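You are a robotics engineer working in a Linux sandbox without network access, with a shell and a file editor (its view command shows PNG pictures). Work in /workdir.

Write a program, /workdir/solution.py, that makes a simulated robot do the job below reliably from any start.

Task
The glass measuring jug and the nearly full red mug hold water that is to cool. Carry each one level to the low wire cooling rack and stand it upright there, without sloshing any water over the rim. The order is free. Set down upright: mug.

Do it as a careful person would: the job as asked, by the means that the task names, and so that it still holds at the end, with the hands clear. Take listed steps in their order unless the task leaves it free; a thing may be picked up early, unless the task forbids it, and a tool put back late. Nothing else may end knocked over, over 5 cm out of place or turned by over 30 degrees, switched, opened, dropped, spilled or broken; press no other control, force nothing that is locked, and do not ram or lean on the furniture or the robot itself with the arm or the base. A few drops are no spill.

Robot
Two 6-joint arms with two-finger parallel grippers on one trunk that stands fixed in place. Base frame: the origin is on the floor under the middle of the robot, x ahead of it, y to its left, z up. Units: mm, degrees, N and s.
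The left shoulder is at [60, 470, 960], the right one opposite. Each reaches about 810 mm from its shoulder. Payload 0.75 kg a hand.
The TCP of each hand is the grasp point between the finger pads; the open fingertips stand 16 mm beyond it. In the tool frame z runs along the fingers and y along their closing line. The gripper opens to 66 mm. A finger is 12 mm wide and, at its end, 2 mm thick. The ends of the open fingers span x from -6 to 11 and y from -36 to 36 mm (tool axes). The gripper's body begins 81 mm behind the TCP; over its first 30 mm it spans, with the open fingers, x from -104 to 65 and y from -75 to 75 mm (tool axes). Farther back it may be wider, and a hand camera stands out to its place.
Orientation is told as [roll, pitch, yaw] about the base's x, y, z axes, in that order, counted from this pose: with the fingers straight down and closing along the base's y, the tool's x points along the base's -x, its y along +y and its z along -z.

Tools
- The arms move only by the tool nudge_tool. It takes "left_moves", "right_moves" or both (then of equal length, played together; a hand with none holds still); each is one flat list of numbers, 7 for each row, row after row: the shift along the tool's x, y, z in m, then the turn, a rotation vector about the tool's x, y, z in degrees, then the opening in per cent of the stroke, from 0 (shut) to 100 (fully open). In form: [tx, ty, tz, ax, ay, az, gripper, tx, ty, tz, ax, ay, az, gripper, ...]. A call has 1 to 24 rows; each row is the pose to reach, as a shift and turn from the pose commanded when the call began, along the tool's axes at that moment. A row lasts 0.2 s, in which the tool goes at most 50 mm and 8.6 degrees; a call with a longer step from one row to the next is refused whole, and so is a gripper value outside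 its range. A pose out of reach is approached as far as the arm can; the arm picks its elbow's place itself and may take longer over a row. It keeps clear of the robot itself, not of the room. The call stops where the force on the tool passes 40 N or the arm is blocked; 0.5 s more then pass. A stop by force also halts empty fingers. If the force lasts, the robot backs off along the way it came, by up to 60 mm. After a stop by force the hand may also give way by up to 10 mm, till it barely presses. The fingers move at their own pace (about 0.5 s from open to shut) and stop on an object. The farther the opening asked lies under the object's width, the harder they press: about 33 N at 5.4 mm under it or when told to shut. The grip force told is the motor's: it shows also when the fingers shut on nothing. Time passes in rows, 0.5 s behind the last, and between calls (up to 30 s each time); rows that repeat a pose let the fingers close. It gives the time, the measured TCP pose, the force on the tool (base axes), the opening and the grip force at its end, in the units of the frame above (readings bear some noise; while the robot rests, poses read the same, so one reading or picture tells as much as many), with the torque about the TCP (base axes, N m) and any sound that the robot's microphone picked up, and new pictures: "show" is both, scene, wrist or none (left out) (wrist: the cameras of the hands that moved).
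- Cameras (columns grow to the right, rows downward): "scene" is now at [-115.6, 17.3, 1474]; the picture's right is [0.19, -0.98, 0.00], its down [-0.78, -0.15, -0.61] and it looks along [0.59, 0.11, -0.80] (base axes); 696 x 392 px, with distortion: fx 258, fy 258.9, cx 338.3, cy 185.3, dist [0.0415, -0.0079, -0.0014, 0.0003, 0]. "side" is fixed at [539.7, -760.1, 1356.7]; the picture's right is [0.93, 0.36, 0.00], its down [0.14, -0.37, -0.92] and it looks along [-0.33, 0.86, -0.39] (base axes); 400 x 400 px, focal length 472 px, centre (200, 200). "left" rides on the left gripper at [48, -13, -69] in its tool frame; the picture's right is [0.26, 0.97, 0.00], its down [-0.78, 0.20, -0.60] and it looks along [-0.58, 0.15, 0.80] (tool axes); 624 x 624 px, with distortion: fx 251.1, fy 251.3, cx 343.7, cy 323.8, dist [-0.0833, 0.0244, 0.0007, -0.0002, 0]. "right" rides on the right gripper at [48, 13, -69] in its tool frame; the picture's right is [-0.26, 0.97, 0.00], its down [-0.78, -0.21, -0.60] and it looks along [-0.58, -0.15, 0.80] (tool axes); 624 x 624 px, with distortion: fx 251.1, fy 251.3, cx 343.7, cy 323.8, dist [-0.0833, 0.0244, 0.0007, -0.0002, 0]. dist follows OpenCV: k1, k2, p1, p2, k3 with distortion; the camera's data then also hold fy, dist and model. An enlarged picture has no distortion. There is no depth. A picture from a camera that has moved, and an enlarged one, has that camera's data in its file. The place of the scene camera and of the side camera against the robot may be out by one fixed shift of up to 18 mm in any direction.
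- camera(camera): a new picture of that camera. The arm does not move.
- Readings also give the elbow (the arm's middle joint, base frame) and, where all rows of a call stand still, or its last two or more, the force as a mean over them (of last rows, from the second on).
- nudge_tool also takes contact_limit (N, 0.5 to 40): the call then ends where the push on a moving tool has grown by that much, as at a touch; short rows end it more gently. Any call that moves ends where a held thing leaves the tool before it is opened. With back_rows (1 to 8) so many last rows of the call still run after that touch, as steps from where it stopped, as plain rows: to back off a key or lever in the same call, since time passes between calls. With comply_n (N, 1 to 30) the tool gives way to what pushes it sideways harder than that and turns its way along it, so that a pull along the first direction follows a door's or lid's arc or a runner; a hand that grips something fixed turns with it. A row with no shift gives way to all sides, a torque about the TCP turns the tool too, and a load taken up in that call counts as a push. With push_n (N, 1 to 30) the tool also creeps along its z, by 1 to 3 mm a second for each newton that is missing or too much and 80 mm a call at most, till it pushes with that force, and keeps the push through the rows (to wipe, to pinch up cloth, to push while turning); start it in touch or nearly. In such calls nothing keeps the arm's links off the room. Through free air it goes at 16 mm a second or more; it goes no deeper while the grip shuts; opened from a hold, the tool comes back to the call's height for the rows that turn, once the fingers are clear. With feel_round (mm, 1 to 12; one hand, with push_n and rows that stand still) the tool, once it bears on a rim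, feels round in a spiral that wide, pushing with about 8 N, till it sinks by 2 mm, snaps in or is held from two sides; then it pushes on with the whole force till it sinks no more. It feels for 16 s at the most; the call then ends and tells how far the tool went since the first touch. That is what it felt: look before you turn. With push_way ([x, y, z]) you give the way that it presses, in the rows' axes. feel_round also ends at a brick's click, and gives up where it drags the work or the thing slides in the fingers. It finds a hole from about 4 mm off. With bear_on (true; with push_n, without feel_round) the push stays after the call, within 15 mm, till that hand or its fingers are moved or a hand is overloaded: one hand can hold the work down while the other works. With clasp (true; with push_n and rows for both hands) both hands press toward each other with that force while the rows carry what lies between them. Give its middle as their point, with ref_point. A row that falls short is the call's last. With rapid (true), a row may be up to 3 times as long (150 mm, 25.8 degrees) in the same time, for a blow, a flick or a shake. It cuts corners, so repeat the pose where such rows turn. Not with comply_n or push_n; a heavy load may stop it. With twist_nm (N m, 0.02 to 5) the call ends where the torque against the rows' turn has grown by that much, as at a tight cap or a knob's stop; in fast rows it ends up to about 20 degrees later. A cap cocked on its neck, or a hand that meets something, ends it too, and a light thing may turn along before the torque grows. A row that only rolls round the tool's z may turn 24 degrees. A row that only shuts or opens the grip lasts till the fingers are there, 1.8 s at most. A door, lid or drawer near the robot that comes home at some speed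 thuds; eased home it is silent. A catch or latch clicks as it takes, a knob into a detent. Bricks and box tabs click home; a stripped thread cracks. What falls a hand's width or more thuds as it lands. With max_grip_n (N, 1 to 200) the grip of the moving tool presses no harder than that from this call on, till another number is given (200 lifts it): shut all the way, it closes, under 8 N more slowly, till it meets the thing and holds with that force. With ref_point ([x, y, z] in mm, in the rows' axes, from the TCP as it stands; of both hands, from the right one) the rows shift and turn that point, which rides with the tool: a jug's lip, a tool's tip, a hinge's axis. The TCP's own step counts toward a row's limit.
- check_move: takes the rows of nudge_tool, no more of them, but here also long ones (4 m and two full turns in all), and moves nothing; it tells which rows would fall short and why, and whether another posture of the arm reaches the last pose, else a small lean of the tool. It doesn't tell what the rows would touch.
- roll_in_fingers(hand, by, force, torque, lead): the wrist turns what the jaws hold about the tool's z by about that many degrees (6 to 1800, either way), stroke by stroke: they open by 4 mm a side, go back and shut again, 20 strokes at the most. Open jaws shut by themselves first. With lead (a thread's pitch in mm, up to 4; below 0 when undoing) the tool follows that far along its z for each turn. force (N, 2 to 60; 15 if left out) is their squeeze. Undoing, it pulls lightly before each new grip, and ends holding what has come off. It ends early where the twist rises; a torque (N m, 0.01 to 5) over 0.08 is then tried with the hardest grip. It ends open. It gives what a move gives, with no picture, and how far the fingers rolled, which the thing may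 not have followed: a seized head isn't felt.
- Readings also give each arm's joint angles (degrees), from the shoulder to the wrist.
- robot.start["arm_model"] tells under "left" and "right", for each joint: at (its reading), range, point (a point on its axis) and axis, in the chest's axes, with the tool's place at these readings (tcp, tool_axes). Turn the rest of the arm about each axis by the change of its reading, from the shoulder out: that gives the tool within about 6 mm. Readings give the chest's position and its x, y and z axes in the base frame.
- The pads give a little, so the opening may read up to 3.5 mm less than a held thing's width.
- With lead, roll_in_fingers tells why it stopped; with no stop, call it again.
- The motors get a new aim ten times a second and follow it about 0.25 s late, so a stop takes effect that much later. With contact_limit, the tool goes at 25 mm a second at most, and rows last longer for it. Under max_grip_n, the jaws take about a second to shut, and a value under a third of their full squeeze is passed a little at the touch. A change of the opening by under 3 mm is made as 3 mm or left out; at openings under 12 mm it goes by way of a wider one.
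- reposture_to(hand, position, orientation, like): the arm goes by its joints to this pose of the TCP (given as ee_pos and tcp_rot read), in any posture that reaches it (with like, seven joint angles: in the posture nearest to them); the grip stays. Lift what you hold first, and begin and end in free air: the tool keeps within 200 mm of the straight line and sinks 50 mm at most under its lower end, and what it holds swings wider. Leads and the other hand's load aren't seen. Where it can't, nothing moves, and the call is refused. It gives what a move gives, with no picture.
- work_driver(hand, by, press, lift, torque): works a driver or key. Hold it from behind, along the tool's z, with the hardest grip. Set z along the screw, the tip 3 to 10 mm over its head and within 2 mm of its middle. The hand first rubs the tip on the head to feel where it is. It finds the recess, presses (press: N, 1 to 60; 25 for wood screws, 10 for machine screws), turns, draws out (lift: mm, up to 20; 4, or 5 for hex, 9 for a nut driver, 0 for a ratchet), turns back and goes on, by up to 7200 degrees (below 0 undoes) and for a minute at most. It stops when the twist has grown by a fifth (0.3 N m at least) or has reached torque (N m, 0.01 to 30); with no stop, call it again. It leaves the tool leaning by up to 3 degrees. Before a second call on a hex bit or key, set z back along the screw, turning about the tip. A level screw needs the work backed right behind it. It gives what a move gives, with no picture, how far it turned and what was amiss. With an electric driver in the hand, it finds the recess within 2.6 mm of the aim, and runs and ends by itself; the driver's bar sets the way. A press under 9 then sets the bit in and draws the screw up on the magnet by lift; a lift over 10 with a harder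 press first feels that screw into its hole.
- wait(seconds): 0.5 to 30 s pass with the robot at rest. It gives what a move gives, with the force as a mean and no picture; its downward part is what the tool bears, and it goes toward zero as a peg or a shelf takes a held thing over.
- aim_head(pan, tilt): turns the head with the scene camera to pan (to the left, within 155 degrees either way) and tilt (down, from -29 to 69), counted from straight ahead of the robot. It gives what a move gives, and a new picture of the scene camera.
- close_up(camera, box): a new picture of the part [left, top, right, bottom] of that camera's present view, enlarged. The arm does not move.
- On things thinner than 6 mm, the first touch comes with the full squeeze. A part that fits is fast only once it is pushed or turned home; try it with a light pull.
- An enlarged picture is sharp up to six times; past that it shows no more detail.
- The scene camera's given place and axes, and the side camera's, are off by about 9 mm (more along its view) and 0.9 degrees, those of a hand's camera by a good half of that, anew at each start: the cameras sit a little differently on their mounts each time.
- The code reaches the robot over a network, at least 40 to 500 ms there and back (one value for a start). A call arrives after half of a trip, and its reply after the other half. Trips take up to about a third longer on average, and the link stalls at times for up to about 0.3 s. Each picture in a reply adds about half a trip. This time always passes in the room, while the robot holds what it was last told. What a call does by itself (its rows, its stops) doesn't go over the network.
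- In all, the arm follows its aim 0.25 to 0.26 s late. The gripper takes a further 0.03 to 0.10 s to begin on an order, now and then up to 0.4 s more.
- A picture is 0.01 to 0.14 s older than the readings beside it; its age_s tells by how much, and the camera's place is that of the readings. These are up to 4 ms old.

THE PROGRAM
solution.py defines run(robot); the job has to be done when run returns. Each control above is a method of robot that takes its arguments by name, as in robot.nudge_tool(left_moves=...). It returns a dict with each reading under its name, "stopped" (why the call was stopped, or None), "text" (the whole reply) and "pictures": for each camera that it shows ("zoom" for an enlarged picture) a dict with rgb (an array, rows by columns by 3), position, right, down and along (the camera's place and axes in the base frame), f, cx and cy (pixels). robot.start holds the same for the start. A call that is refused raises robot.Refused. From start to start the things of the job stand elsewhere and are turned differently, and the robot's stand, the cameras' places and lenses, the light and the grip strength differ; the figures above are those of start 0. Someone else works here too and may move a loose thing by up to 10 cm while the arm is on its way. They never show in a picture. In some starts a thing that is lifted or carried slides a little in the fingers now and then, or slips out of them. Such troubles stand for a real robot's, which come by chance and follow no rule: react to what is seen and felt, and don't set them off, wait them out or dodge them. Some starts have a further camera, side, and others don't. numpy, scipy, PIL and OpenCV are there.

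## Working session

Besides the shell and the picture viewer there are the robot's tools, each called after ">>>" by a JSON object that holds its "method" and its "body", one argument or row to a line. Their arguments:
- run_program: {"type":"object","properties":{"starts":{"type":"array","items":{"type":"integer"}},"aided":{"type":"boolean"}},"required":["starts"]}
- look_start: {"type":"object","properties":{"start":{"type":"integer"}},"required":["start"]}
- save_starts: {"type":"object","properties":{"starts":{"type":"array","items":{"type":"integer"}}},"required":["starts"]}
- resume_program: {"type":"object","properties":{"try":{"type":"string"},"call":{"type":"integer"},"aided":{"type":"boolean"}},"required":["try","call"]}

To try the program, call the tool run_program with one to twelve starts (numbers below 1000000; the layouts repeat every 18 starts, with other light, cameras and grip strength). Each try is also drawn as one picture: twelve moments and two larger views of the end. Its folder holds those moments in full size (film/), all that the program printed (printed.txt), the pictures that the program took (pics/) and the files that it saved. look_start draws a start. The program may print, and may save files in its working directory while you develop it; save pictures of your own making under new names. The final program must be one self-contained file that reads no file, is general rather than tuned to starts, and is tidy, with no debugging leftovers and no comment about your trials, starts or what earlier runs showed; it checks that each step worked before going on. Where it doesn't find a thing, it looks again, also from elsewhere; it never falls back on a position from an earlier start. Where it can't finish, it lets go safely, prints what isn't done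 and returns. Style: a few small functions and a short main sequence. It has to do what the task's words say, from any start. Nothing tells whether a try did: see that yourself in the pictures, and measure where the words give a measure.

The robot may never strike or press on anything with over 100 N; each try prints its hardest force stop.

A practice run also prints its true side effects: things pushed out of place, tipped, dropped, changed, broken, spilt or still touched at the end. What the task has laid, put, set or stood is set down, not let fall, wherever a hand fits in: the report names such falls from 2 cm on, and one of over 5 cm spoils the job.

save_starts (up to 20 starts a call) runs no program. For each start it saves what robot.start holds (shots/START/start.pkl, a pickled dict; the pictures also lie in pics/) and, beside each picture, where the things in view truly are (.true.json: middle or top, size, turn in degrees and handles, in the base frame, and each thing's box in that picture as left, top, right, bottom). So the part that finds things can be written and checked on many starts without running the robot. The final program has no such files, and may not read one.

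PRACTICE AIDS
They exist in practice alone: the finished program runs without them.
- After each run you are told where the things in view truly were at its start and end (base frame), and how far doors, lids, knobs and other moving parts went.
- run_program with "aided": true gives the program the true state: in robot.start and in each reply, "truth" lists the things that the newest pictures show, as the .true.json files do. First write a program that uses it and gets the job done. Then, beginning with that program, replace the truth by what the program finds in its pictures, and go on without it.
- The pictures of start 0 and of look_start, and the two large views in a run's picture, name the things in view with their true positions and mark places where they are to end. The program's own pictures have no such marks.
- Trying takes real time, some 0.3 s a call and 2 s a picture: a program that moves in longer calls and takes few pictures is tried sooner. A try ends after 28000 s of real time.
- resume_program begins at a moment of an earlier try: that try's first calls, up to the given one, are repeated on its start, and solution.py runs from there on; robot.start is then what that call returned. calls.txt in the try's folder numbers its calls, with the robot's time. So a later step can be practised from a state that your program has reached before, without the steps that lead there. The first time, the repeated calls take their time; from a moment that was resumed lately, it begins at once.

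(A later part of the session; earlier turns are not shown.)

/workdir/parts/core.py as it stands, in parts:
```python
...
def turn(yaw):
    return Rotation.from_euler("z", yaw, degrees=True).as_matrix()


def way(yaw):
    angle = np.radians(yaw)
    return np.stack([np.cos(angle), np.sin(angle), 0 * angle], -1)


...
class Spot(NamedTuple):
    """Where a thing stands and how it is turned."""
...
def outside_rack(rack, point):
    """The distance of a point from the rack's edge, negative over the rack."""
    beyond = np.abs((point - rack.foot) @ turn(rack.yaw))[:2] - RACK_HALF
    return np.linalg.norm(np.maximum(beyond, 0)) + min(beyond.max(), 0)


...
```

>>> {"method": "run_program", "body": {
  "starts": [100,101,102,103,104,105,106,107,108,109,110,111]
}}

```text
start 100: the program ran to its end; ended at 142 s after 95 calls; force stops 0; side effects: none; picture: runs/020_start100/film.png
truly, at the start (base frame, mm): glass measuring jug middle [446.0, 437.0, 965.0], turned 74.0 degrees; cooling rack top [400.0, 50.0, 928.0], turned -90.0 degrees; mug middle [490.0, -307.0, 957.0], turned -84.0 degrees; cooling rack middle [400.0, 50.0, 919.0], turned -90.0 degrees
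truly, at the end (base frame, mm): glass measuring jug middle [353.0, 159.0, 983.0], turned 58.0 degrees; cooling rack top [400.0, 50.0, 928.0], turned -90.0 degrees; mug middle [370.0, -55.0, 975.0], turned -83.0 degrees; clear bowl cover middle [710.0, 591.0, 1142.0], turned -90.0 degrees; near left burner knob middle [621.0, -619.0, 926.0], turned to 0.0 degrees (shut 0.0, open 200.0); stand mixer whisk middle [710.0, 597.0, 1314.0], turned to 0.0 degrees (shut 0.0, open 360.0); steel mixer bowl middle [718.0, 566.0, 1029.0], turned -71.0 degrees
truly, parts that move: stand mixer whisk turns from 0 (shut) to 360 (open) degrees: 0 at the start, 0 to 0 on the way, 0 at the end; near left burner knob turns from 0 (shut) to 200 (open) degrees: 0 at the start, 0 to 0 on the way, 0 at the end; stand mixer speed dial turns from 0 (shut) to 180 (open) degrees: 0 at the start, 0 to 0 on the way, 0 at the end; stand mixer head turns from 0 (shut) to 58 (open) degrees: 58 at the start, 58 to 58 on the way, 58 at the end; near right burner knob turns from 0 (shut) to 200 (open) degrees: 0 at the start, 0 to 0 on the way, 0 at the end

start 101: the program ran to its end; ended at 150 s after 87 calls; force stops 0; side effects: none; picture: runs/020_start101/film.png
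truly, at the start (base frame, mm): glass measuring jug middle [446.0, 316.0, 965.0], turned 82.0 degrees; cooling rack top [394.0, -42.0, 928.0], turned -74.0 degrees; mug middle [311.0, -346.0, 957.0], turned -86.0 degrees; cooling rack middle [394.0, -42.0, 919.0], turned -74.0 degrees
truly, at the end (base frame, mm): glass measuring jug middle [325.0, 31.0, 983.0], turned 72.0 degrees; cooling rack top [394.0, -42.0, 928.0], turned -74.0 degrees; mug middle [392.0, -173.0, 975.0], turned -83.0 degrees; stand mixer speed dial middle [655.0, 712.0, 1080.0], turned to 0.0 degrees (shut 0.0, open 180.0); clear bowl cover middle [710.0, 491.0, 1142.0], turned -90.0 degrees; milk pan middle [710.0, -515.0, 973.0], turned 45.0 degrees; stand mixer whisk middle [710.0, 497.0, 1314.0], turned to 0.0 degrees (shut 0.0, open 360.0); near left burner knob middle [621.0, -719.0, 926.0], turned to 0.0 degrees (shut 0.0, open 200.0); steel mixer bowl middle [719.0, 466.0, 1029.0], turned -71.0 degrees
truly, parts that move: stand mixer speed dial turns from 0 (shut) to 180 (open) degrees: 0 at the start, 0 to 0 on the way, 0 at the end; stand mixer whisk turns from 0 (shut) to 360 (open) degrees: 0 at the start, 0 to 0 on the way, 0 at the end; near left burner knob turns from 0 (shut) to 200 (open) degrees: 0 at the start, 0 to 0 on the way, 0 at the end; stand mixer head turns from 0 (shut) to 58 (open) degrees: 58 at the start, 58 to 58 on the way, 58 at the end

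start 102: the program ran to its end; ended at 186 s after 94 calls; force stops 0; side effects: none; picture: runs/020_start102/film.png
truly, at the start (base frame, mm): glass measuring jug middle [398.0, 459.0, 965.0], turned -13.0 degrees; cooling rack top [397.0, -25.0, 928.0], turned 85.0 degrees; mug middle [363.0, -299.0, 957.0], turned 9.0 degrees; cooling rack middle [397.0, -25.0, 919.0], turned 85.0 degrees
truly, at the end (base frame, mm): glass measuring jug middle [381.0, 94.0, 983.0], turned -94.0 degrees; cooling rack top [397.0, -25.0, 928.0], turned 85.0 degrees; mug middle [369.0, -118.0, 975.0], turned 9.0 degrees; clear bowl cover middle [710.0, 541.0, 1142.0], turned -90.0 degrees; near left burner knob middle [621.0, -669.0, 926.0], turned to 0.0 degrees (shut 0.0, open 200.0); stand mixer speed dial middle [655.0, 762.0, 1080.0], turned to 0.0 degrees (shut 0.0, open 180.0); stand mixer whisk middle [710.0, 547.0, 1314.0], turned to 0.0 degrees (shut 0.0, open 360.0); milk pan middle [710.0, -465.0, 973.0], turned 45.0 degrees; steel mixer bowl middle [719.0, 516.0, 1029.0], turned -71.0 degrees
truly, parts that move: stand mixer speed dial turns from 0 (shut) to 180 (open) degrees: 0 at the start, 0 to 0 on the way, 0 at the end; near left burner knob turns from 0 (shut) to 200 (open) degrees: 0 at the start, 0 to 0 on the way, 0 at the end; stand mixer whisk turns from 0 (shut) to 360 (open) degrees: 0 at the start, 0 to 0 on the way, 0 at the end

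start 103: the program ran to its end; ended at 137 s after 86 calls; force stops 0; side effects: none; picture: runs/020_start103/film.png
truly, at the start (base frame, mm): glass measuring jug middle [425.0, 399.0, 965.0], turned 107.0 degrees; cooling rack top [383.0, 66.0, 928.0], turned 97.0 degrees; mug middle [310.0, -273.0, 957.0], turned -56.0 degrees; cooling rack middle [383.0, 66.0, 919.0], turned 97.0 degrees
truly, at the end (base frame, mm): glass measuring jug middle [325.0, 139.0, 983.0], turned 79.0 degrees; cooling rack top [383.0, 66.0, 928.0], turned 97.0 degrees; mug middle [360.0, -74.0, 975.0], turned -62.0 degrees; clear bowl cover middle [710.0, 591.0, 1142.0], turned -90.0 degrees; near left burner knob middle [621.0, -619.0, 926.0], turned to 0.0 degrees (shut 0.0, open 200.0); stand mixer whisk middle [710.0, 597.0, 1314.0], turned to 0.0 degrees (shut 0.0, open 360.0); steel mixer bowl middle [718.0, 566.0, 1029.0], turned -71.0 degrees; milk pan middle [710.0, -415.0, 973.0], turned 45.0 degrees
truly, parts that move: near left burner knob turns from 0 (shut) to 200 (open) degrees: 0 at the start, 0 to 0 on the way, 0 at the end; stand mixer whisk turns from 0 (shut) to 360 (open) degrees: 0 at the start, 0 to 0 on the way, 0 at the end; stand mixer speed dial turns from 0 (shut) to 180 (open) degrees: 0 at the start, 0 to 0 on the way, 0 at the end

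start 104: the program ran to its end; ended at 200 s after 95 calls; force stops 0; side effects: none; picture: runs/020_start104/film.png
truly, at the start (base frame, mm): glass measuring jug middle [437.0, 417.0, 965.0], turned 34.0 degrees; cooling rack top [450.0, 50.0, 928.0], turned -90.0 degrees; mug middle [388.0, -315.0, 957.0], turned -174.0 degrees; cooling rack middle [450.0, 50.0, 919.0], turned -90.0 degrees
truly, at the end (base frame, mm): glass measuring jug middle [389.0, 152.0, 983.0], turned 39.0 degrees; cooling rack top [450.0, 50.0, 928.0], turned -90.0 degrees; mug middle [384.0, -49.0, 975.0], turned -158.0 degrees
truly, parts that move: stand mixer whisk turns from 0 (shut) to 360 (open) degrees: 0 at the start, 0 to 0 on the way, 0 at the end; stand mixer speed dial turns from 0 (shut) to 180 (open) degrees: 0 at the start, 0 to 0 on the way, 0 at the end; near left burner knob turns from 0 (shut) to 200 (open) degrees: 0 at the start, 0 to 0 on the way, 0 at the end

start 105: the program ran to its end; ended at 146 s after 91 calls; force stops 0; side effects: none; picture: runs/020_start105/film.png
truly, at the start (base frame, mm): glass measuring jug middle [457.0, 381.0, 965.0], turned -123.0 degrees; cooling rack top [450.0, 50.0, 928.0], turned -90.0 degrees; mug middle [417.0, -279.0, 957.0], turned -69.0 degrees; cooling rack middle [450.0, 50.0, 919.0], turned -90.0 degrees
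truly, at the end (base frame, mm): glass measuring jug middle [411.0, 171.0, 983.0], turned -123.0 degrees; cooling rack top [450.0, 50.0, 928.0], turned -90.0 degrees; mug middle [416.0, -77.0, 975.0], turned -70.0 degrees
truly, parts that move: near left burner knob turns from 0 (shut) to 200 (open) degrees: 0 at the start, 0 to 0 on the way, 0 at the end; stand mixer whisk turns from 0 (shut) to 360 (open) degrees: 0 at the start, 0 to 0 on the way, 0 at the end

start 106: the program ran to its end; ended at 153 s after 87 calls; force stops 0; side effects: none; picture: runs/020_start106/film.png
truly, at the start (base frame, mm): glass measuring jug middle [350.0, 535.0, 965.0], turned -78.0 degrees; cooling rack top [400.0, 140.0, 928.0], turned 73.0 degrees; mug middle [308.0, -159.0, 957.0], turned 175.0 degrees; cooling rack middle [400.0, 140.0, 919.0], turned 73.0 degrees; near left burner knob middle [621.0, -569.0, 926.0], turned to 0.0 degrees (shut 0.0, open 200.0); milk pan middle [710.0, -365.0, 973.0], turned 45.0 degrees
truly, at the end (base frame, mm): glass measuring jug middle [387.0, 251.0, 983.0], turned -91.0 degrees; cooling rack top [400.0, 140.0, 928.0], turned 73.0 degrees; mug middle [308.0, 29.0, 975.0], turned -166.0 degrees; near left burner knob middle [621.0, -569.0, 926.0], turned to 0.0 degrees (shut 0.0, open 200.0); clear bowl cover middle [710.0, 641.0, 1142.0], turned -90.0 degrees; stand mixer whisk middle [710.0, 647.0, 1314.0], turned to 0.0 degrees (shut 0.0, open 360.0); steel mixer bowl middle [718.0, 616.0, 1029.0], turned -71.0 degrees
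truly, parts that move: near left burner knob turns from 0 (shut) to 200 (open) degrees: 0 at the start, 0 to 0 on the way, 0 at the end; stand mixer whisk turns from 0 (shut) to 360 (open) degrees: 0 at the start, 0 to 0 on the way, 0 at the end

start 107: the program ran to its end; ended at 149 s after 94 calls; force stops 0; side effects: none; picture: runs/020_start107/film.png
truly, at the start (base frame, mm): glass measuring jug middle [550.0, 345.0, 965.0], turned -111.0 degrees; cooling rack top [468.0, -15.0, 928.0], turned -92.0 degrees; mug middle [455.0, -329.0, 957.0], turned 27.0 degrees; cooling rack middle [468.0, -15.0, 919.0], turned -92.0 degrees
truly, at the end (base frame, mm): glass measuring jug middle [445.0, 113.0, 983.0], turned -105.0 degrees; cooling rack top [468.0, -15.0, 928.0], turned -92.0 degrees; mug middle [435.0, -93.0, 975.0], turned 73.0 degrees
truly, parts that move: stand mixer whisk turns from 0 (shut) to 360 (open) degrees: 0 at the start, 0 to 0 on the way, 0 at the end; stand mixer speed dial turns from 0 (shut) to 180 (open) degrees: 0 at the start, 0 to 0 on the way, 0 at the end; stand mixer head turns from 0 (shut) to 58 (open) degrees: 58 at the start, 58 to 58 on the way, 58 at the end

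start 108: the program ran to its end; ended at 149 s after 100 calls; force stops 0; side effects: none; picture: runs/020_start108/film.png
truly, at the start (base frame, mm): glass measuring jug middle [439.0, 465.0, 965.0], turned 78.0 degrees; cooling rack top [429.0, 82.0, 928.0], turned -94.0 degrees; mug middle [408.0, -295.0, 957.0], turned 147.0 degrees; cooling rack middle [429.0, 82.0, 919.0], turned -94.0 degrees
truly, at the end (base frame, mm): glass measuring jug middle [393.0, 156.0, 983.0], turned 67.0 degrees; cooling rack top [429.0, 82.0, 928.0], turned -94.0 degrees; mug middle [363.0, -31.0, 975.0], turned 171.0 degrees; near left burner knob middle [671.0, -569.0, 926.0], turned to 0.0 degrees (shut 0.0, open 200.0)
truly, parts that move: near left burner knob turns from 0 (shut) to 200 (open) degrees: 0 at the start, 0 to 0 on the way, 0 at the end; stand mixer whisk turns from 0 (shut) to 360 (open) degrees: 0 at the start, 0 to 0 on the way, 0 at the end; stand mixer speed dial turns from 0 (shut) to 180 (open) degrees: 0 at the start, 0 to 0 on the way, 0 at the end; near right burner knob turns from 0 (shut) to 200 (open) degrees: 0 at the start, 0 to 0 on the way, 0 at the end

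start 109: the program ran to its end; ended at 129 s after 90 calls; force stops 0; side effects: none; picture: runs/020_start109/film.png
truly, at the start (base frame, mm): glass measuring jug middle [365.0, 503.0, 965.0], turned 108.0 degrees; cooling rack top [374.0, 133.0, 928.0], turned -85.0 degrees; mug middle [440.0, -171.0, 957.0], turned -123.0 degrees; cooling rack middle [374.0, 133.0, 919.0], turned -85.0 degrees; near left burner knob middle [621.0, -569.0, 926.0], turned to 0.0 degrees (shut 0.0, open 200.0); milk pan middle [710.0, -365.0, 973.0], turned 45.0 degrees
truly, at the end (base frame, mm): glass measuring jug middle [327.0, 205.0, 983.0], turned 79.0 degrees; cooling rack top [374.0, 133.0, 928.0], turned -85.0 degrees; mug middle [336.0, 0.0, 975.0], turned -105.0 degrees; near left burner knob middle [621.0, -569.0, 926.0], turned to 0.0 degrees (shut 0.0, open 200.0); clear bowl cover middle [710.0, 641.0, 1142.0], turned -90.0 degrees; stand mixer whisk middle [710.0, 647.0, 1314.0], turned to 0.0 degrees (shut 0.0, open 360.0); steel mixer bowl middle [718.0, 616.0, 1029.0], turned -71.0 degrees
truly, parts that move: near left burner knob turns from 0 (shut) to 200 (open) degrees: 0 at the start, 0 to 0 on the way, 0 at the end; stand mixer whisk turns from 0 (shut) to 360 (open) degrees: 0 at the start, 0 to 0 on the way, 0 at the end; stand mixer speed dial turns from 0 (shut) to 180 (open) degrees: 0 at the start, 0 to 0 on the way, 0 at the end

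start 110: the program ran to its end; ended at 160 s after 99 calls; force stops 0; side effects: none; picture: runs/020_start110/film.png
truly, at the start (base frame, mm): glass measuring jug middle [373.0, 383.0, 965.0], turned -104.0 degrees; cooling rack top [436.0, -29.0, 928.0], turned 103.0 degrees; mug middle [524.0, -373.0, 957.0], turned 170.0 degrees; cooling rack middle [436.0, -29.0, 919.0], turned 103.0 degrees
truly, at the end (base frame, mm): glass measuring jug middle [384.0, 58.0, 983.0], turned -108.0 degrees; cooling rack top [436.0, -29.0, 928.0], turned 103.0 degrees; mug middle [407.0, -157.0, 975.0], turned 172.0 degrees
truly, parts that move: stand mixer whisk turns from 0 (shut) to 360 (open) degrees: 0 at the start, 0 to 0 on the way, 0 at the end; near left burner knob turns from 0 (shut) to 200 (open) degrees: 0 at the start, 0 to 0 on the way, 0 at the end; near right burner knob turns from 0 (shut) to 200 (open) degrees: 0 at the start, 0 to 0 on the way, 0 at the end; far right burner knob turns from 0 (shut) to 200 (open) degrees: 0 at the start, 0 to 0 on the way, 0 at the end

start 111: the program ran to its end; ended at 168 s after 96 calls; force stops 0; side effects: none; picture: runs/020_start111/film.png
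truly, at the start (base frame, mm): glass measuring jug middle [392.0, 449.0, 965.0], turned 135.0 degrees; cooling rack top [403.0, 30.0, 928.0], turned -87.0 degrees; mug middle [467.0, -266.0, 957.0], turned -5.0 degrees; cooling rack middle [403.0, 30.0, 919.0], turned -87.0 degrees
truly, at the end (base frame, mm): glass measuring jug middle [337.0, 112.0, 983.0], turned 71.0 degrees; cooling rack top [403.0, 30.0, 928.0], turned -87.0 degrees; mug middle [367.0, -81.0, 975.0], turned -5.0 degrees; clear bowl cover middle [710.0, 591.0, 1142.0], turned -90.0 degrees; near left burner knob middle [621.0, -619.0, 926.0], turned to 0.0 degrees (shut 0.0, open 200.0); stand mixer whisk middle [710.0, 597.0, 1314.0], turned to 0.0 degrees (shut 0.0, open 360.0); steel mixer bowl middle [719.0, 566.0, 1029.0], turned -71.0 degrees; milk pan middle [710.0, -415.0, 973.0], turned 45.0 degrees
truly, parts that move: stand mixer whisk turns from 0 (shut) to 360 (open) degrees: 0 at the start, 0 to 0 on the way, 0 at the end; near left burner knob turns from 0 (shut) to 200 (open) degrees: 0 at the start, 0 to 0 on the way, 0 at the end; stand mixer speed dial turns from 0 (shut) to 180 (open) degrees: 0 at the start, 0 to 0 on the way, 0 at the end; near right burner knob turns from 0 (shut) to 200 (open) degrees: 0 at the start, 0 to 0 on the way, 0 at the end
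```

```bash
cd /workdir && ls runs/020_start103; cat > margin.py <<'E'
import sys,numpy as np
sys.path.insert(0,'parts')
from core import *
def margin(s,jug,rack,mug):
    R=Spot(np.r_[rack[:2],910.],rack[2]); j=np.r_[jug[:2],0]+20*way(jug[2]); m=np.r_[mug[:2],0]-19*way(mug[2])
    print(s,'foot edge inside rack edge: jug %.0f mug %.0f'%(-outside_rack(R,j)-47,-outside_rack(R,m)-39),'apart %.0f'%np.linalg.norm(j-m),np.int32((j-R.foot)@turn(R.yaw))[:2],np.int32((m-R.foot)@turn(R.yaw))[:2])
for line in sys.stdin:
    v=np.float64(line.split()); margin(int(v[0]),v[1:4],v[4:7],v[7:10])
E
python3 margin.py <<'E'
100 353 159 58 400 50 -90 370 -55 -83
101 325 31 72 394 -42 -74 392 -173 -83
102 381 94 -94 397 -25 85 369 -118 9
103 325 139 79 383 66 97 360 -74 -62
104 389 152 39 450 50 -90 384 -49 -158
105 411 171 -123 450 50 -90 416 -77 -70
106 387 251 -91 400 140 73 308 29 -166
107 445 113 -105 468 -15 -92 435 -93 73
108 393 156 67 429 82 -94 363 -31 171
109 327 205 79 374 133 -85 336 0 -105
110 384 58 -108 436 -29 103 407 -157 172
111 337 112 71 403 30 -87 367 -81 -5
E
```

```text
calls.txt
film
film.png
pics
printed.txt
solution.py
100 foot edge inside rack edge: jug 27 mug 59 apart 212 [-125  -36] [ 86 -32]
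101 foot edge inside rack edge: jug 47 mug 54 apart 212 [-105  -35] [106 -35]
102 foot edge inside rack edge: jug 56 mug 53 apart 197 [97 25] [-99  38]
103 foot edge inside rack edge: jug 41 mug 43 apart 217 [98 42] [-118   46]
104 foot edge inside rack edge: jug 38 mug 43 apart 206 [-114  -45] [ 91 -48]
105 foot edge inside rack edge: jug 33 mug 51 apart 214 [-104  -49] [109 -40]
106 foot edge inside rack edge: jug 44 mug 38 apart 206 [83 39] [-123   39]
107 foot edge inside rack edge: jug 45 mug 56 apart 205 [-107  -31] [ 97 -35]
108 foot edge inside rack edge: jug 48 mug 42 apart 209 [-90 -34] [118 -39]
109 foot edge inside rack edge: jug 48 mug 48 apart 207 [-95 -35] [111 -42]
110 foot edge inside rack edge: jug 42 mug 36 apart 204 [79 41] [-125   39]
111 foot edge inside rack edge: jug 29 mug 30 apart 210 [-103  -54] [106 -60]
```

View /workdir/runs/020_start106/film.png

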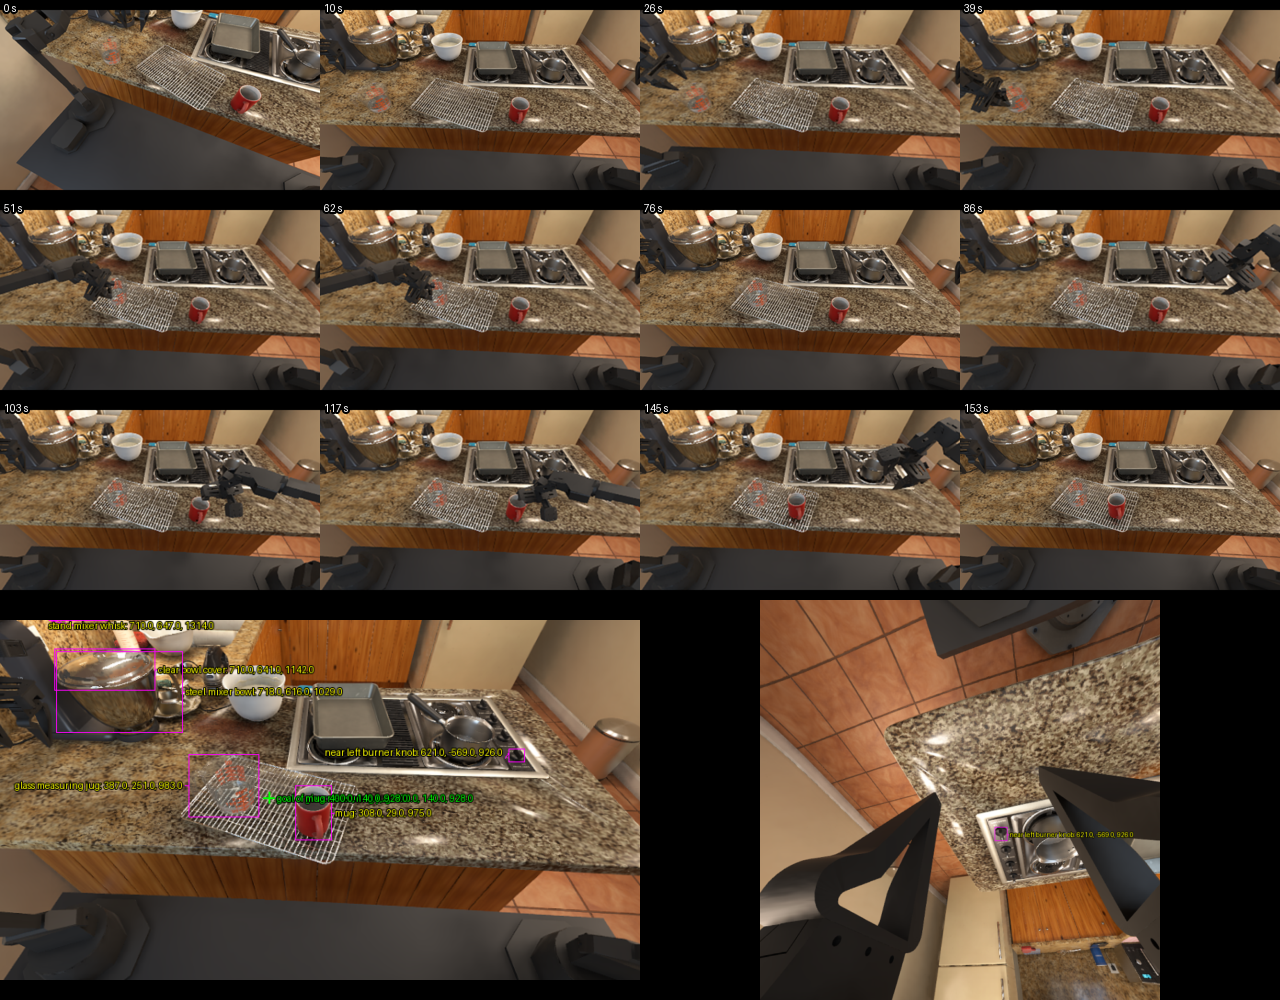

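>>> {"method": "run_program", "body": {
  "starts": [112,113,114,115,116,117,4021,7358,19004,250613,511230,888887]
}}

```text
start 112: the program ran to its end; ended at 156 s after 91 calls; force stops 0; side effects: none; picture: runs/021_start112/film.png
truly, at the start (base frame, mm): glass measuring jug middle [480.0, 365.0, 965.0], turned 160.0 degrees; cooling rack top [450.0, 0.0, 928.0], turned -90.0 degrees; mug middle [370.0, -313.0, 957.0], turned -171.0 degrees; cooling rack middle [450.0, 0.0, 919.0], turned -90.0 degrees
truly, at the end (base frame, mm): glass measuring jug middle [420.0, 96.0, 983.0], turned 97.0 degrees; cooling rack top [450.0, 0.0, 928.0], turned -90.0 degrees; mug middle [398.0, -89.0, 975.0], turned -168.0 degrees
truly, parts that move: stand mixer whisk turns from 0 (shut) to 360 (open) degrees: 0 at the start, 0 to 0 on the way, 0 at the end; stand mixer speed dial turns from 0 (shut) to 180 (open) degrees: 0 at the start, 0 to 0 on the way, 0 at the end; near left burner knob turns from 0 (shut) to 200 (open) degrees: 0 at the start, 0 to 0 on the way, 0 at the end

start 113: the program ran to its end; ended at 159 s after 105 calls; force stops 0; side effects: none; picture: runs/021_start113/film.png
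truly, at the start (base frame, mm): glass measuring jug middle [429.0, 334.0, 965.0], turned 162.0 degrees; cooling rack top [392.0, 9.0, 928.0], turned -95.0 degrees; mug middle [449.0, -438.0, 957.0], turned -159.0 degrees; cooling rack middle [392.0, 9.0, 919.0], turned -95.0 degrees
truly, at the end (base frame, mm): glass measuring jug middle [374.0, 139.0, 983.0], turned 176.0 degrees; cooling rack top [392.0, 9.0, 928.0], turned -95.0 degrees; mug middle [333.0, -84.0, 975.0], turned -88.0 degrees; clear bowl cover middle [710.0, 541.0, 1142.0], turned -90.0 degrees; near left burner knob middle [621.0, -669.0, 926.0], turned to 0.0 degrees (shut 0.0, open 200.0); stand mixer speed dial middle [655.0, 762.0, 1080.0], turned to 0.0 degrees (shut 0.0, open 180.0); stand mixer whisk middle [710.0, 547.0, 1314.0], turned to 0.0 degrees (shut 0.0, open 360.0); milk pan middle [710.0, -465.0, 973.0], turned 45.0 degrees; steel mixer bowl middle [718.0, 516.0, 1029.0], turned -71.0 degrees
truly, parts that move: stand mixer speed dial turns from 0 (shut) to 180 (open) degrees: 0 at the start, 0 to 0 on the way, 0 at the end; near left burner knob turns from 0 (shut) to 200 (open) degrees: 0 at the start, 0 to 0 on the way, 0 at the end; stand mixer whisk turns from 0 (shut) to 360 (open) degrees: 0 at the start, 0 to 0 on the way, 0 at the end; near right burner knob turns from 0 (shut) to 200 (open) degrees: 0 at the start, 0 to 0 on the way, 0 at the end

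start 114: the program ran to its end; ended at 170 s after 94 calls; force stops 0; side effects: none; picture: runs/021_start114/film.png
truly, at the start (base frame, mm): glass measuring jug middle [390.0, 424.0, 965.0], turned 9.0 degrees; cooling rack top [469.0, 24.0, 928.0], turned 93.0 degrees; mug middle [408.0, -329.0, 957.0], turned -89.0 degrees; cooling rack middle [469.0, 24.0, 919.0], turned 93.0 degrees
truly, at the end (base frame, mm): glass measuring jug middle [412.0, 129.0, 983.0], turned 8.0 degrees; cooling rack top [469.0, 24.0, 928.0], turned 93.0 degrees; mug middle [450.0, -104.0, 975.0], turned -90.0 degrees
truly, parts that move: stand mixer whisk turns from 0 (shut) to 360 (open) degrees: 0 at the start, 0 to 0 on the way, 0 at the end; stand mixer speed dial turns from 0 (shut) to 180 (open) degrees: 0 at the start, 0 to 0 on the way, 0 at the end

start 115: the program ran to its end; ended at 168 s after 97 calls; force stops 0; side effects: none; picture: runs/021_start115/film.png
truly, at the start (base frame, mm): glass measuring jug middle [458.0, 317.0, 965.0], turned 63.0 degrees; cooling rack top [453.0, -72.0, 928.0], turned -99.0 degrees; mug middle [523.0, -404.0, 957.0], turned 74.0 degrees; cooling rack middle [453.0, -72.0, 919.0], turned -99.0 degrees
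truly, at the end (base frame, mm): glass measuring jug middle [431.0, 41.0, 983.0], turned 62.0 degrees; cooling rack top [453.0, -72.0, 928.0], turned -99.0 degrees; mug middle [404.0, -130.0, 975.0], turned 77.0 degrees; stand mixer speed dial middle [705.0, 662.0, 1080.0], turned to 0.0 degrees (shut 0.0, open 180.0); stand mixer plug middle [640.0, 828.0, 1090.0], turned 0.0 degrees
truly, parts that move: stand mixer speed dial turns from 0 (shut) to 180 (open) degrees: 0 at the start, 0 to 0 on the way, 0 at the end; stand mixer whisk turns from 0 (shut) to 360 (open) degrees: 0 at the start, 0 to 0 on the way, 0 at the end; stand mixer head turns from 0 (shut) to 58 (open) degrees: 58 at the start, 58 to 58 on the way, 58 at the end; near left burner knob turns from 0 (shut) to 200 (open) degrees: 0 at the start, 0 to 0 on the way, 0 at the end; near right burner knob turns from 0 (shut) to 200 (open) degrees: 0 at the start, 0 to 0 on the way, 0 at the end

start 116: the program ran to its end; ended at 227 s after 155 calls; force stops 1, the hardest at 40 N; side effects: none; picture: runs/021_start116/film.png
truly, at the start (base frame, mm): glass measuring jug middle [517.0, 370.0, 965.0], turned 90.0 degrees; cooling rack top [435.0, 34.0, 928.0], turned -77.0 degrees; mug middle [510.0, -264.0, 957.0], turned -92.0 degrees; cooling rack middle [435.0, 34.0, 919.0], turned -77.0 degrees
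truly, at the end (base frame, mm): glass measuring jug middle [365.0, 128.0, 983.0], turned 82.0 degrees; cooling rack top [435.0, 34.0, 928.0], turned -77.0 degrees; mug middle [423.0, -73.0, 975.0], turned -88.0 degrees
truly, parts that move: near left burner knob turns from 0 (shut) to 200 (open) degrees: 0 at the start, 0 to 0 on the way, 0 at the end; stand mixer whisk turns from 0 (shut) to 360 (open) degrees: 0 at the start, 0 to 0 on the way, 0 at the end; stand mixer speed dial turns from 0 (shut) to 180 (open) degrees: 0 at the start, 0 to 0 on the way, 0 at the end; stand mixer head turns from 0 (shut) to 58 (open) degrees: 58 at the start, 58 to 58 on the way, 58 at the end
transfer: stopped in row 11 (left hand): the held thing left the tool; the commanded pose is now the measured one
transfer: stopped in row 5 (left hand): the force on the tool passed its limit at 40 N (the readings are from after the stop); the commanded pose is now the measured one

start 117: the program ran to its end; ended at 136 s after 93 calls; force stops 0; side effects: none; picture: runs/021_start117/film.png
truly, at the start (base frame, mm): glass measuring jug middle [432.0, 469.0, 965.0], turned 163.0 degrees; cooling rack top [445.0, 116.0, 928.0], turned 97.0 degrees; mug middle [521.0, -227.0, 957.0], turned -16.0 degrees; cooling rack middle [445.0, 116.0, 919.0], turned 97.0 degrees
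truly, at the end (base frame, mm): glass measuring jug middle [405.0, 193.0, 983.0], turned 95.0 degrees; cooling rack top [445.0, 116.0, 928.0], turned 97.0 degrees; mug middle [442.0, 15.0, 975.0], turned 10.0 degrees
truly, parts that move: near left burner knob turns from 0 (shut) to 200 (open) degrees: 0 at the start, 0 to 0 on the way, 0 at the end; stand mixer whisk turns from 0 (shut) to 360 (open) degrees: 0 at the start, 0 to 0 on the way, 0 at the end

start 4021: the program ran to its end; ended at 153 s after 98 calls; force stops 0; side effects: none; picture: runs/021_start4021/film.png
truly, at the start (base frame, mm): glass measuring jug middle [458.0, 317.0, 965.0], turned 63.0 degrees; cooling rack top [453.0, -72.0, 928.0], turned -99.0 degrees; mug middle [523.0, -404.0, 957.0], turned 74.0 degrees; cooling rack middle [453.0, -72.0, 919.0], turned -99.0 degrees
truly, at the end (base frame, mm): glass measuring jug middle [442.0, 18.0, 983.0], turned 66.0 degrees; cooling rack top [453.0, -72.0, 928.0], turned -99.0 degrees; mug middle [414.0, -151.0, 975.0], turned 75.0 degrees; stand mixer speed dial middle [705.0, 662.0, 1080.0], turned to 0.0 degrees (shut 0.0, open 180.0); stand mixer plug middle [640.0, 828.0, 1090.0], turned 0.0 degrees
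truly, parts that move: stand mixer speed dial turns from 0 (shut) to 180 (open) degrees: 0 at the start, 0 to 0 on the way, 0 at the end; stand mixer whisk turns from 0 (shut) to 360 (open) degrees: 0 at the start, 0 to 0 on the way, 0 at the end; stand mixer head turns from 0 (shut) to 58 (open) degrees: 58 at the start, 58 to 58 on the way, 58 at the end; near left burner knob turns from 0 (shut) to 200 (open) degrees: 0 at the start, 0 to 0 on the way, 0 at the end; near right burner knob turns from 0 (shut) to 200 (open) degrees: 0 at the start, 0 to 0 on the way, 0 at the end

start 7358: the program ran to its end; ended at 171 s after 97 calls; force stops 0; side effects: none; picture: runs/021_start7358/film.png
truly, at the start (base frame, mm): glass measuring jug middle [437.0, 417.0, 965.0], turned 34.0 degrees; cooling rack top [450.0, 50.0, 928.0], turned -90.0 degrees; mug middle [388.0, -315.0, 957.0], turned -174.0 degrees; cooling rack middle [450.0, 50.0, 919.0], turned -90.0 degrees
truly, at the end (base frame, mm): glass measuring jug middle [392.0, 159.0, 983.0], turned 34.0 degrees; cooling rack top [450.0, 50.0, 928.0], turned -90.0 degrees; mug middle [398.0, -45.0, 975.0], turned -153.0 degrees
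truly, parts that move: stand mixer whisk turns from 0 (shut) to 360 (open) degrees: 0 at the start, 0 to 0 on the way, 0 at the end; stand mixer speed dial turns from 0 (shut) to 180 (open) degrees: 0 at the start, 0 to 0 on the way, 0 at the end; near left burner knob turns from 0 (shut) to 200 (open) degrees: 0 at the start, 0 to 0 on the way, 0 at the end

start 19004: the program ran to its end; ended at 185 s after 97 calls; force stops 0; side effects: none; picture: runs/021_start19004/film.png
truly, at the start (base frame, mm): glass measuring jug middle [437.0, 417.0, 965.0], turned 34.0 degrees; cooling rack top [450.0, 50.0, 928.0], turned -90.0 degrees; mug middle [388.0, -315.0, 957.0], turned -174.0 degrees; cooling rack middle [450.0, 50.0, 919.0], turned -90.0 degrees
truly, at the end (base frame, mm): glass measuring jug middle [414.0, 156.0, 983.0], turned 35.0 degrees; cooling rack top [450.0, 50.0, 928.0], turned -90.0 degrees; mug middle [412.0, -48.0, 975.0], turned -154.0 degrees
truly, parts that move: near left burner knob turns from 0 (shut) to 200 (open) degrees: 0 at the start, 0 to 0 on the way, 0 at the end; stand mixer whisk turns from 0 (shut) to 360 (open) degrees: 0 at the start, 0 to 0 on the way, 0 at the end; stand mixer speed dial turns from 0 (shut) to 180 (open) degrees: 0 at the start, 0 to 0 on the way, 0 at the end

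start 250613: the program ran to its end; ended at 139 s after 83 calls; force stops 0; side effects: none; picture: runs/021_start250613/film.png
truly, at the start (base frame, mm): glass measuring jug middle [550.0, 345.0, 965.0], turned -111.0 degrees; cooling rack top [468.0, -15.0, 928.0], turned -92.0 degrees; mug middle [455.0, -329.0, 957.0], turned 27.0 degrees; cooling rack middle [468.0, -15.0, 919.0], turned -92.0 degrees
truly, at the end (base frame, mm): glass measuring jug middle [416.0, 96.0, 983.0], turned -108.0 degrees; cooling rack top [468.0, -15.0, 928.0], turned -92.0 degrees; mug middle [421.0, -149.0, 975.0], turned 66.0 degrees
truly, parts that move: stand mixer whisk turns from 0 (shut) to 360 (open) degrees: 0 at the start, 0 to 0 on the way, 0 at the end; stand mixer speed dial turns from 0 (shut) to 180 (open) degrees: 0 at the start, 0 to 0 on the way, 0 at the end; stand mixer head turns from 0 (shut) to 58 (open) degrees: 58 at the start, 58 to 58 on the way, 58 at the end
transfer: stopped in row 15 (right hand): the held thing left the tool; the commanded pose is now the measured one

start 511230: the program ran to its end; ended at 181 s after 94 calls; force stops 0; side effects: none; picture: runs/021_start511230/film.png
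truly, at the start (base frame, mm): glass measuring jug middle [398.0, 459.0, 965.0], turned -13.0 degrees; cooling rack top [397.0, -25.0, 928.0], turned 85.0 degrees; mug middle [363.0, -299.0, 957.0], turned 9.0 degrees; cooling rack middle [397.0, -25.0, 919.0], turned 85.0 degrees
truly, at the end (base frame, mm): glass measuring jug middle [373.0, 82.0, 983.0], turned -103.0 degrees; cooling rack top [397.0, -25.0, 928.0], turned 85.0 degrees; mug middle [357.0, -126.0, 975.0], turned 13.0 degrees; clear bowl cover middle [710.0, 541.0, 1142.0], turned -90.0 degrees; near left burner knob middle [621.0, -669.0, 926.0], turned to 0.0 degrees (shut 0.0, open 200.0); stand mixer speed dial middle [655.0, 762.0, 1080.0], turned to 0.0 degrees (shut 0.0, open 180.0); stand mixer whisk middle [710.0, 547.0, 1314.0], turned to 0.0 degrees (shut 0.0, open 360.0); milk pan middle [710.0, -465.0, 973.0], turned 45.0 degrees; steel mixer bowl middle [718.0, 516.0, 1029.0], turned -71.0 degrees
truly, parts that move: stand mixer speed dial turns from 0 (shut) to 180 (open) degrees: 0 at the start, 0 to 0 on the way, 0 at the end; stand mixer whisk turns from 0 (shut) to 360 (open) degrees: 0 at the start, 0 to 0 on the way, 0 at the end; near left burner knob turns from 0 (shut) to 200 (open) degrees: 0 at the start, 0 to 0 on the way, 0 at the end; stand mixer head turns from 0 (shut) to 58 (open) degrees: 58 at the start, 58 to 58 on the way, 58 at the end

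start 888887: the program ran to its end; ended at 153 s after 88 calls; force stops 0; side effects: none; picture: runs/021_start888887/film.png
truly, at the start (base frame, mm): glass measuring jug middle [446.0, 316.0, 965.0], turned 82.0 degrees; cooling rack top [394.0, -42.0, 928.0], turned -74.0 degrees; mug middle [311.0, -346.0, 957.0], turned -86.0 degrees; cooling rack middle [394.0, -42.0, 919.0], turned -74.0 degrees
truly, at the end (base frame, mm): glass measuring jug middle [324.0, 20.0, 983.0], turned 70.0 degrees; cooling rack top [394.0, -42.0, 928.0], turned -74.0 degrees; mug middle [386.0, -183.0, 975.0], turned -83.0 degrees; stand mixer speed dial middle [655.0, 712.0, 1080.0], turned to 0.0 degrees (shut 0.0, open 180.0); clear bowl cover middle [710.0, 491.0, 1142.0], turned -90.0 degrees; milk pan middle [710.0, -515.0, 973.0], turned 45.0 degrees; stand mixer whisk middle [710.0, 497.0, 1314.0], turned to 0.0 degrees (shut 0.0, open 360.0); near left burner knob middle [621.0, -719.0, 926.0], turned to 0.0 degrees (shut 0.0, open 200.0); steel mixer bowl middle [719.0, 466.0, 1029.0], turned -71.0 degrees
truly, parts that move: stand mixer speed dial turns from 0 (shut) to 180 (open) degrees: 0 at the start, 0 to 0 on the way, 0 at the end; stand mixer whisk turns from 0 (shut) to 360 (open) degrees: 0 at the start, 0 to 0 on the way, 0 at the end; near left burner knob turns from 0 (shut) to 200 (open) degrees: 0 at the start, 0 to 0 on the way, 0 at the end; stand mixer head turns from 0 (shut) to 58 (open) degrees: 58 at the start, 58 to 58 on the way, 58 at the end
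```

```bash
cd /workdir && sed -n '20,112p' runs/021_start116/calls.txt | cut -c1-150; ls runs/021_start116/pics | tr '\n' ' ' | sed 's/[0-9]*_[a-z]*.json//g'
```

```text
20 36.1 s nudge_tool
21 38.9 s nudge_tool
22 39.0 s camera
23 40.5 s nudge_tool
24 40.6 s close_up
25 41.2 s camera
26 42.8 s nudge_tool
27 42.9 s close_up
28 43.3 s camera
29 46.7 s nudge_tool
30 48.5 s nudge_tool
31 48.6 s camera
32 51.5 s nudge_tool
33 55.5 s nudge_tool
34 56.6 s aim_head
35 56.7 s close_up
36 56.9 s close_up
37 57.2 s close_up
38 59.2 s camera
39 59.4 s camera
40 64.0 s nudge_tool
41 64.1 s camera
42 68.3 s nudge_tool
43 68.4 s camera
44 70.0 s nudge_tool
45 70.1 s camera
46 72.9 s camera
47 76.6 s nudge_tool
48 76.7 s camera
49 78.4 s nudge_tool
50 78.5 s camera
51 81.0 s nudge_tool
52 83.8 s nudge_tool
53 83.8 s camera
54 85.4 s nudge_tool
55 86.6 s nudge_tool
56 86.7 s close_up
57 87.2 s camera
58 89.0 s nudge_tool
59 90.2 s nudge_tool
60 91.4 s nudge_tool
61 92.5 s nudge_tool
62 93.8 s nudge_tool
63 94.7 s nudge_tool
64 96.7 s nudge_tool
65 98.9 s nudge_tool
66 99.0 s camera
67 102.9 s nudge_tool
68 107.3 s nudge_tool
69 108.4 s aim_head
70 108.6 s close_up
71 108.8 s close_up
72 109.0 s close_up
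73 110.9 s camera
74 111.1 s camera
75 115.1 s nudge_tool
76 115.2 s camera
77 119.8 s nudge_tool
78 119.9 s camera
79 121.5 s nudge_tool
80 121.6 s camera
81 123.9 s camera
82 127.9 s nudge_tool
83 128.0 s camera
84 129.6 s nudge_tool
85 129.7 s camera
86 132.0 s nudge_tool
87 135.0 s nudge_tool
88 135.1 s camera
89 136.6 s nudge_tool
90 138.0 s nudge_tool
91 138.1 s close_up
92 138.7 s camera
93 142.7 s nudge_tool
94 142.8 s close_up
95 144.5 s nudge_tool
96 145.7 s nudge_tool
97 146.9 s nudge_tool
98 148.1 s nudge_tool
99 149.3 s nudge_tool
100 150.4 s nudge_tool
101 151.7 s nudge_tool
102 152.6 s nudge_tool
103 154.7 s nudge_tool
104 157.1 s nudge_tool
105 157.1 s camera
106 160.6 s nudge_tool
107 165.0 s nudge_tool
108 166.1 s aim_head
109 166.2 s close_up
110 166.4 s close_up
111 166.7 s close_up
112 168.1 s camera
 000_left.png  000_right.png  000_scene.png  000_side.png  005_scene.png  006_zoom.png  007_zoom.png  008_zoom.png  009_scene.png  010_left.png  012_left.png  015_left.png  017_left.png  018_left.png  021_left.png  023_left.png  027_left.png  029_zoom.png  030_left.png  032_zoom.png  033_left.png  037_left.png  041_scene.png  042_zoom.png  043_zoom.png  044_zoom.png  045_scene.png  046_left.png  048_left.png  051_left.png  053_left.png  054_left.png  057_left.png  059_left.png  063_left.png  066_zoom.png  067_left.png  078_left.png  082_scene.png  083_zoom.png  084_zoom.png  085_zoom.png  086_scene.png  087_left.png  089_left.png  092_left.png  094_left.png  095_left.png  098_left.png  100_left.png  104_left.png  107_zoom.png  108_left.png  111_zoom.png  123_left.png  127_scene.png  128_zoom.png  129_zoom.png  130_zoom.png  131_scene.png  132_right.png  134_right.png  137_right.png  139_right.png  140_right.png  142_right.png  144_right.png  148_right.png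  150_zoom.png  151_right.png  153_zoom.png  154_right.png  157_zoom.png  171_right.png  176_scene.png  177_zoom.png  178_zoom.png  179_zoom.png 
```

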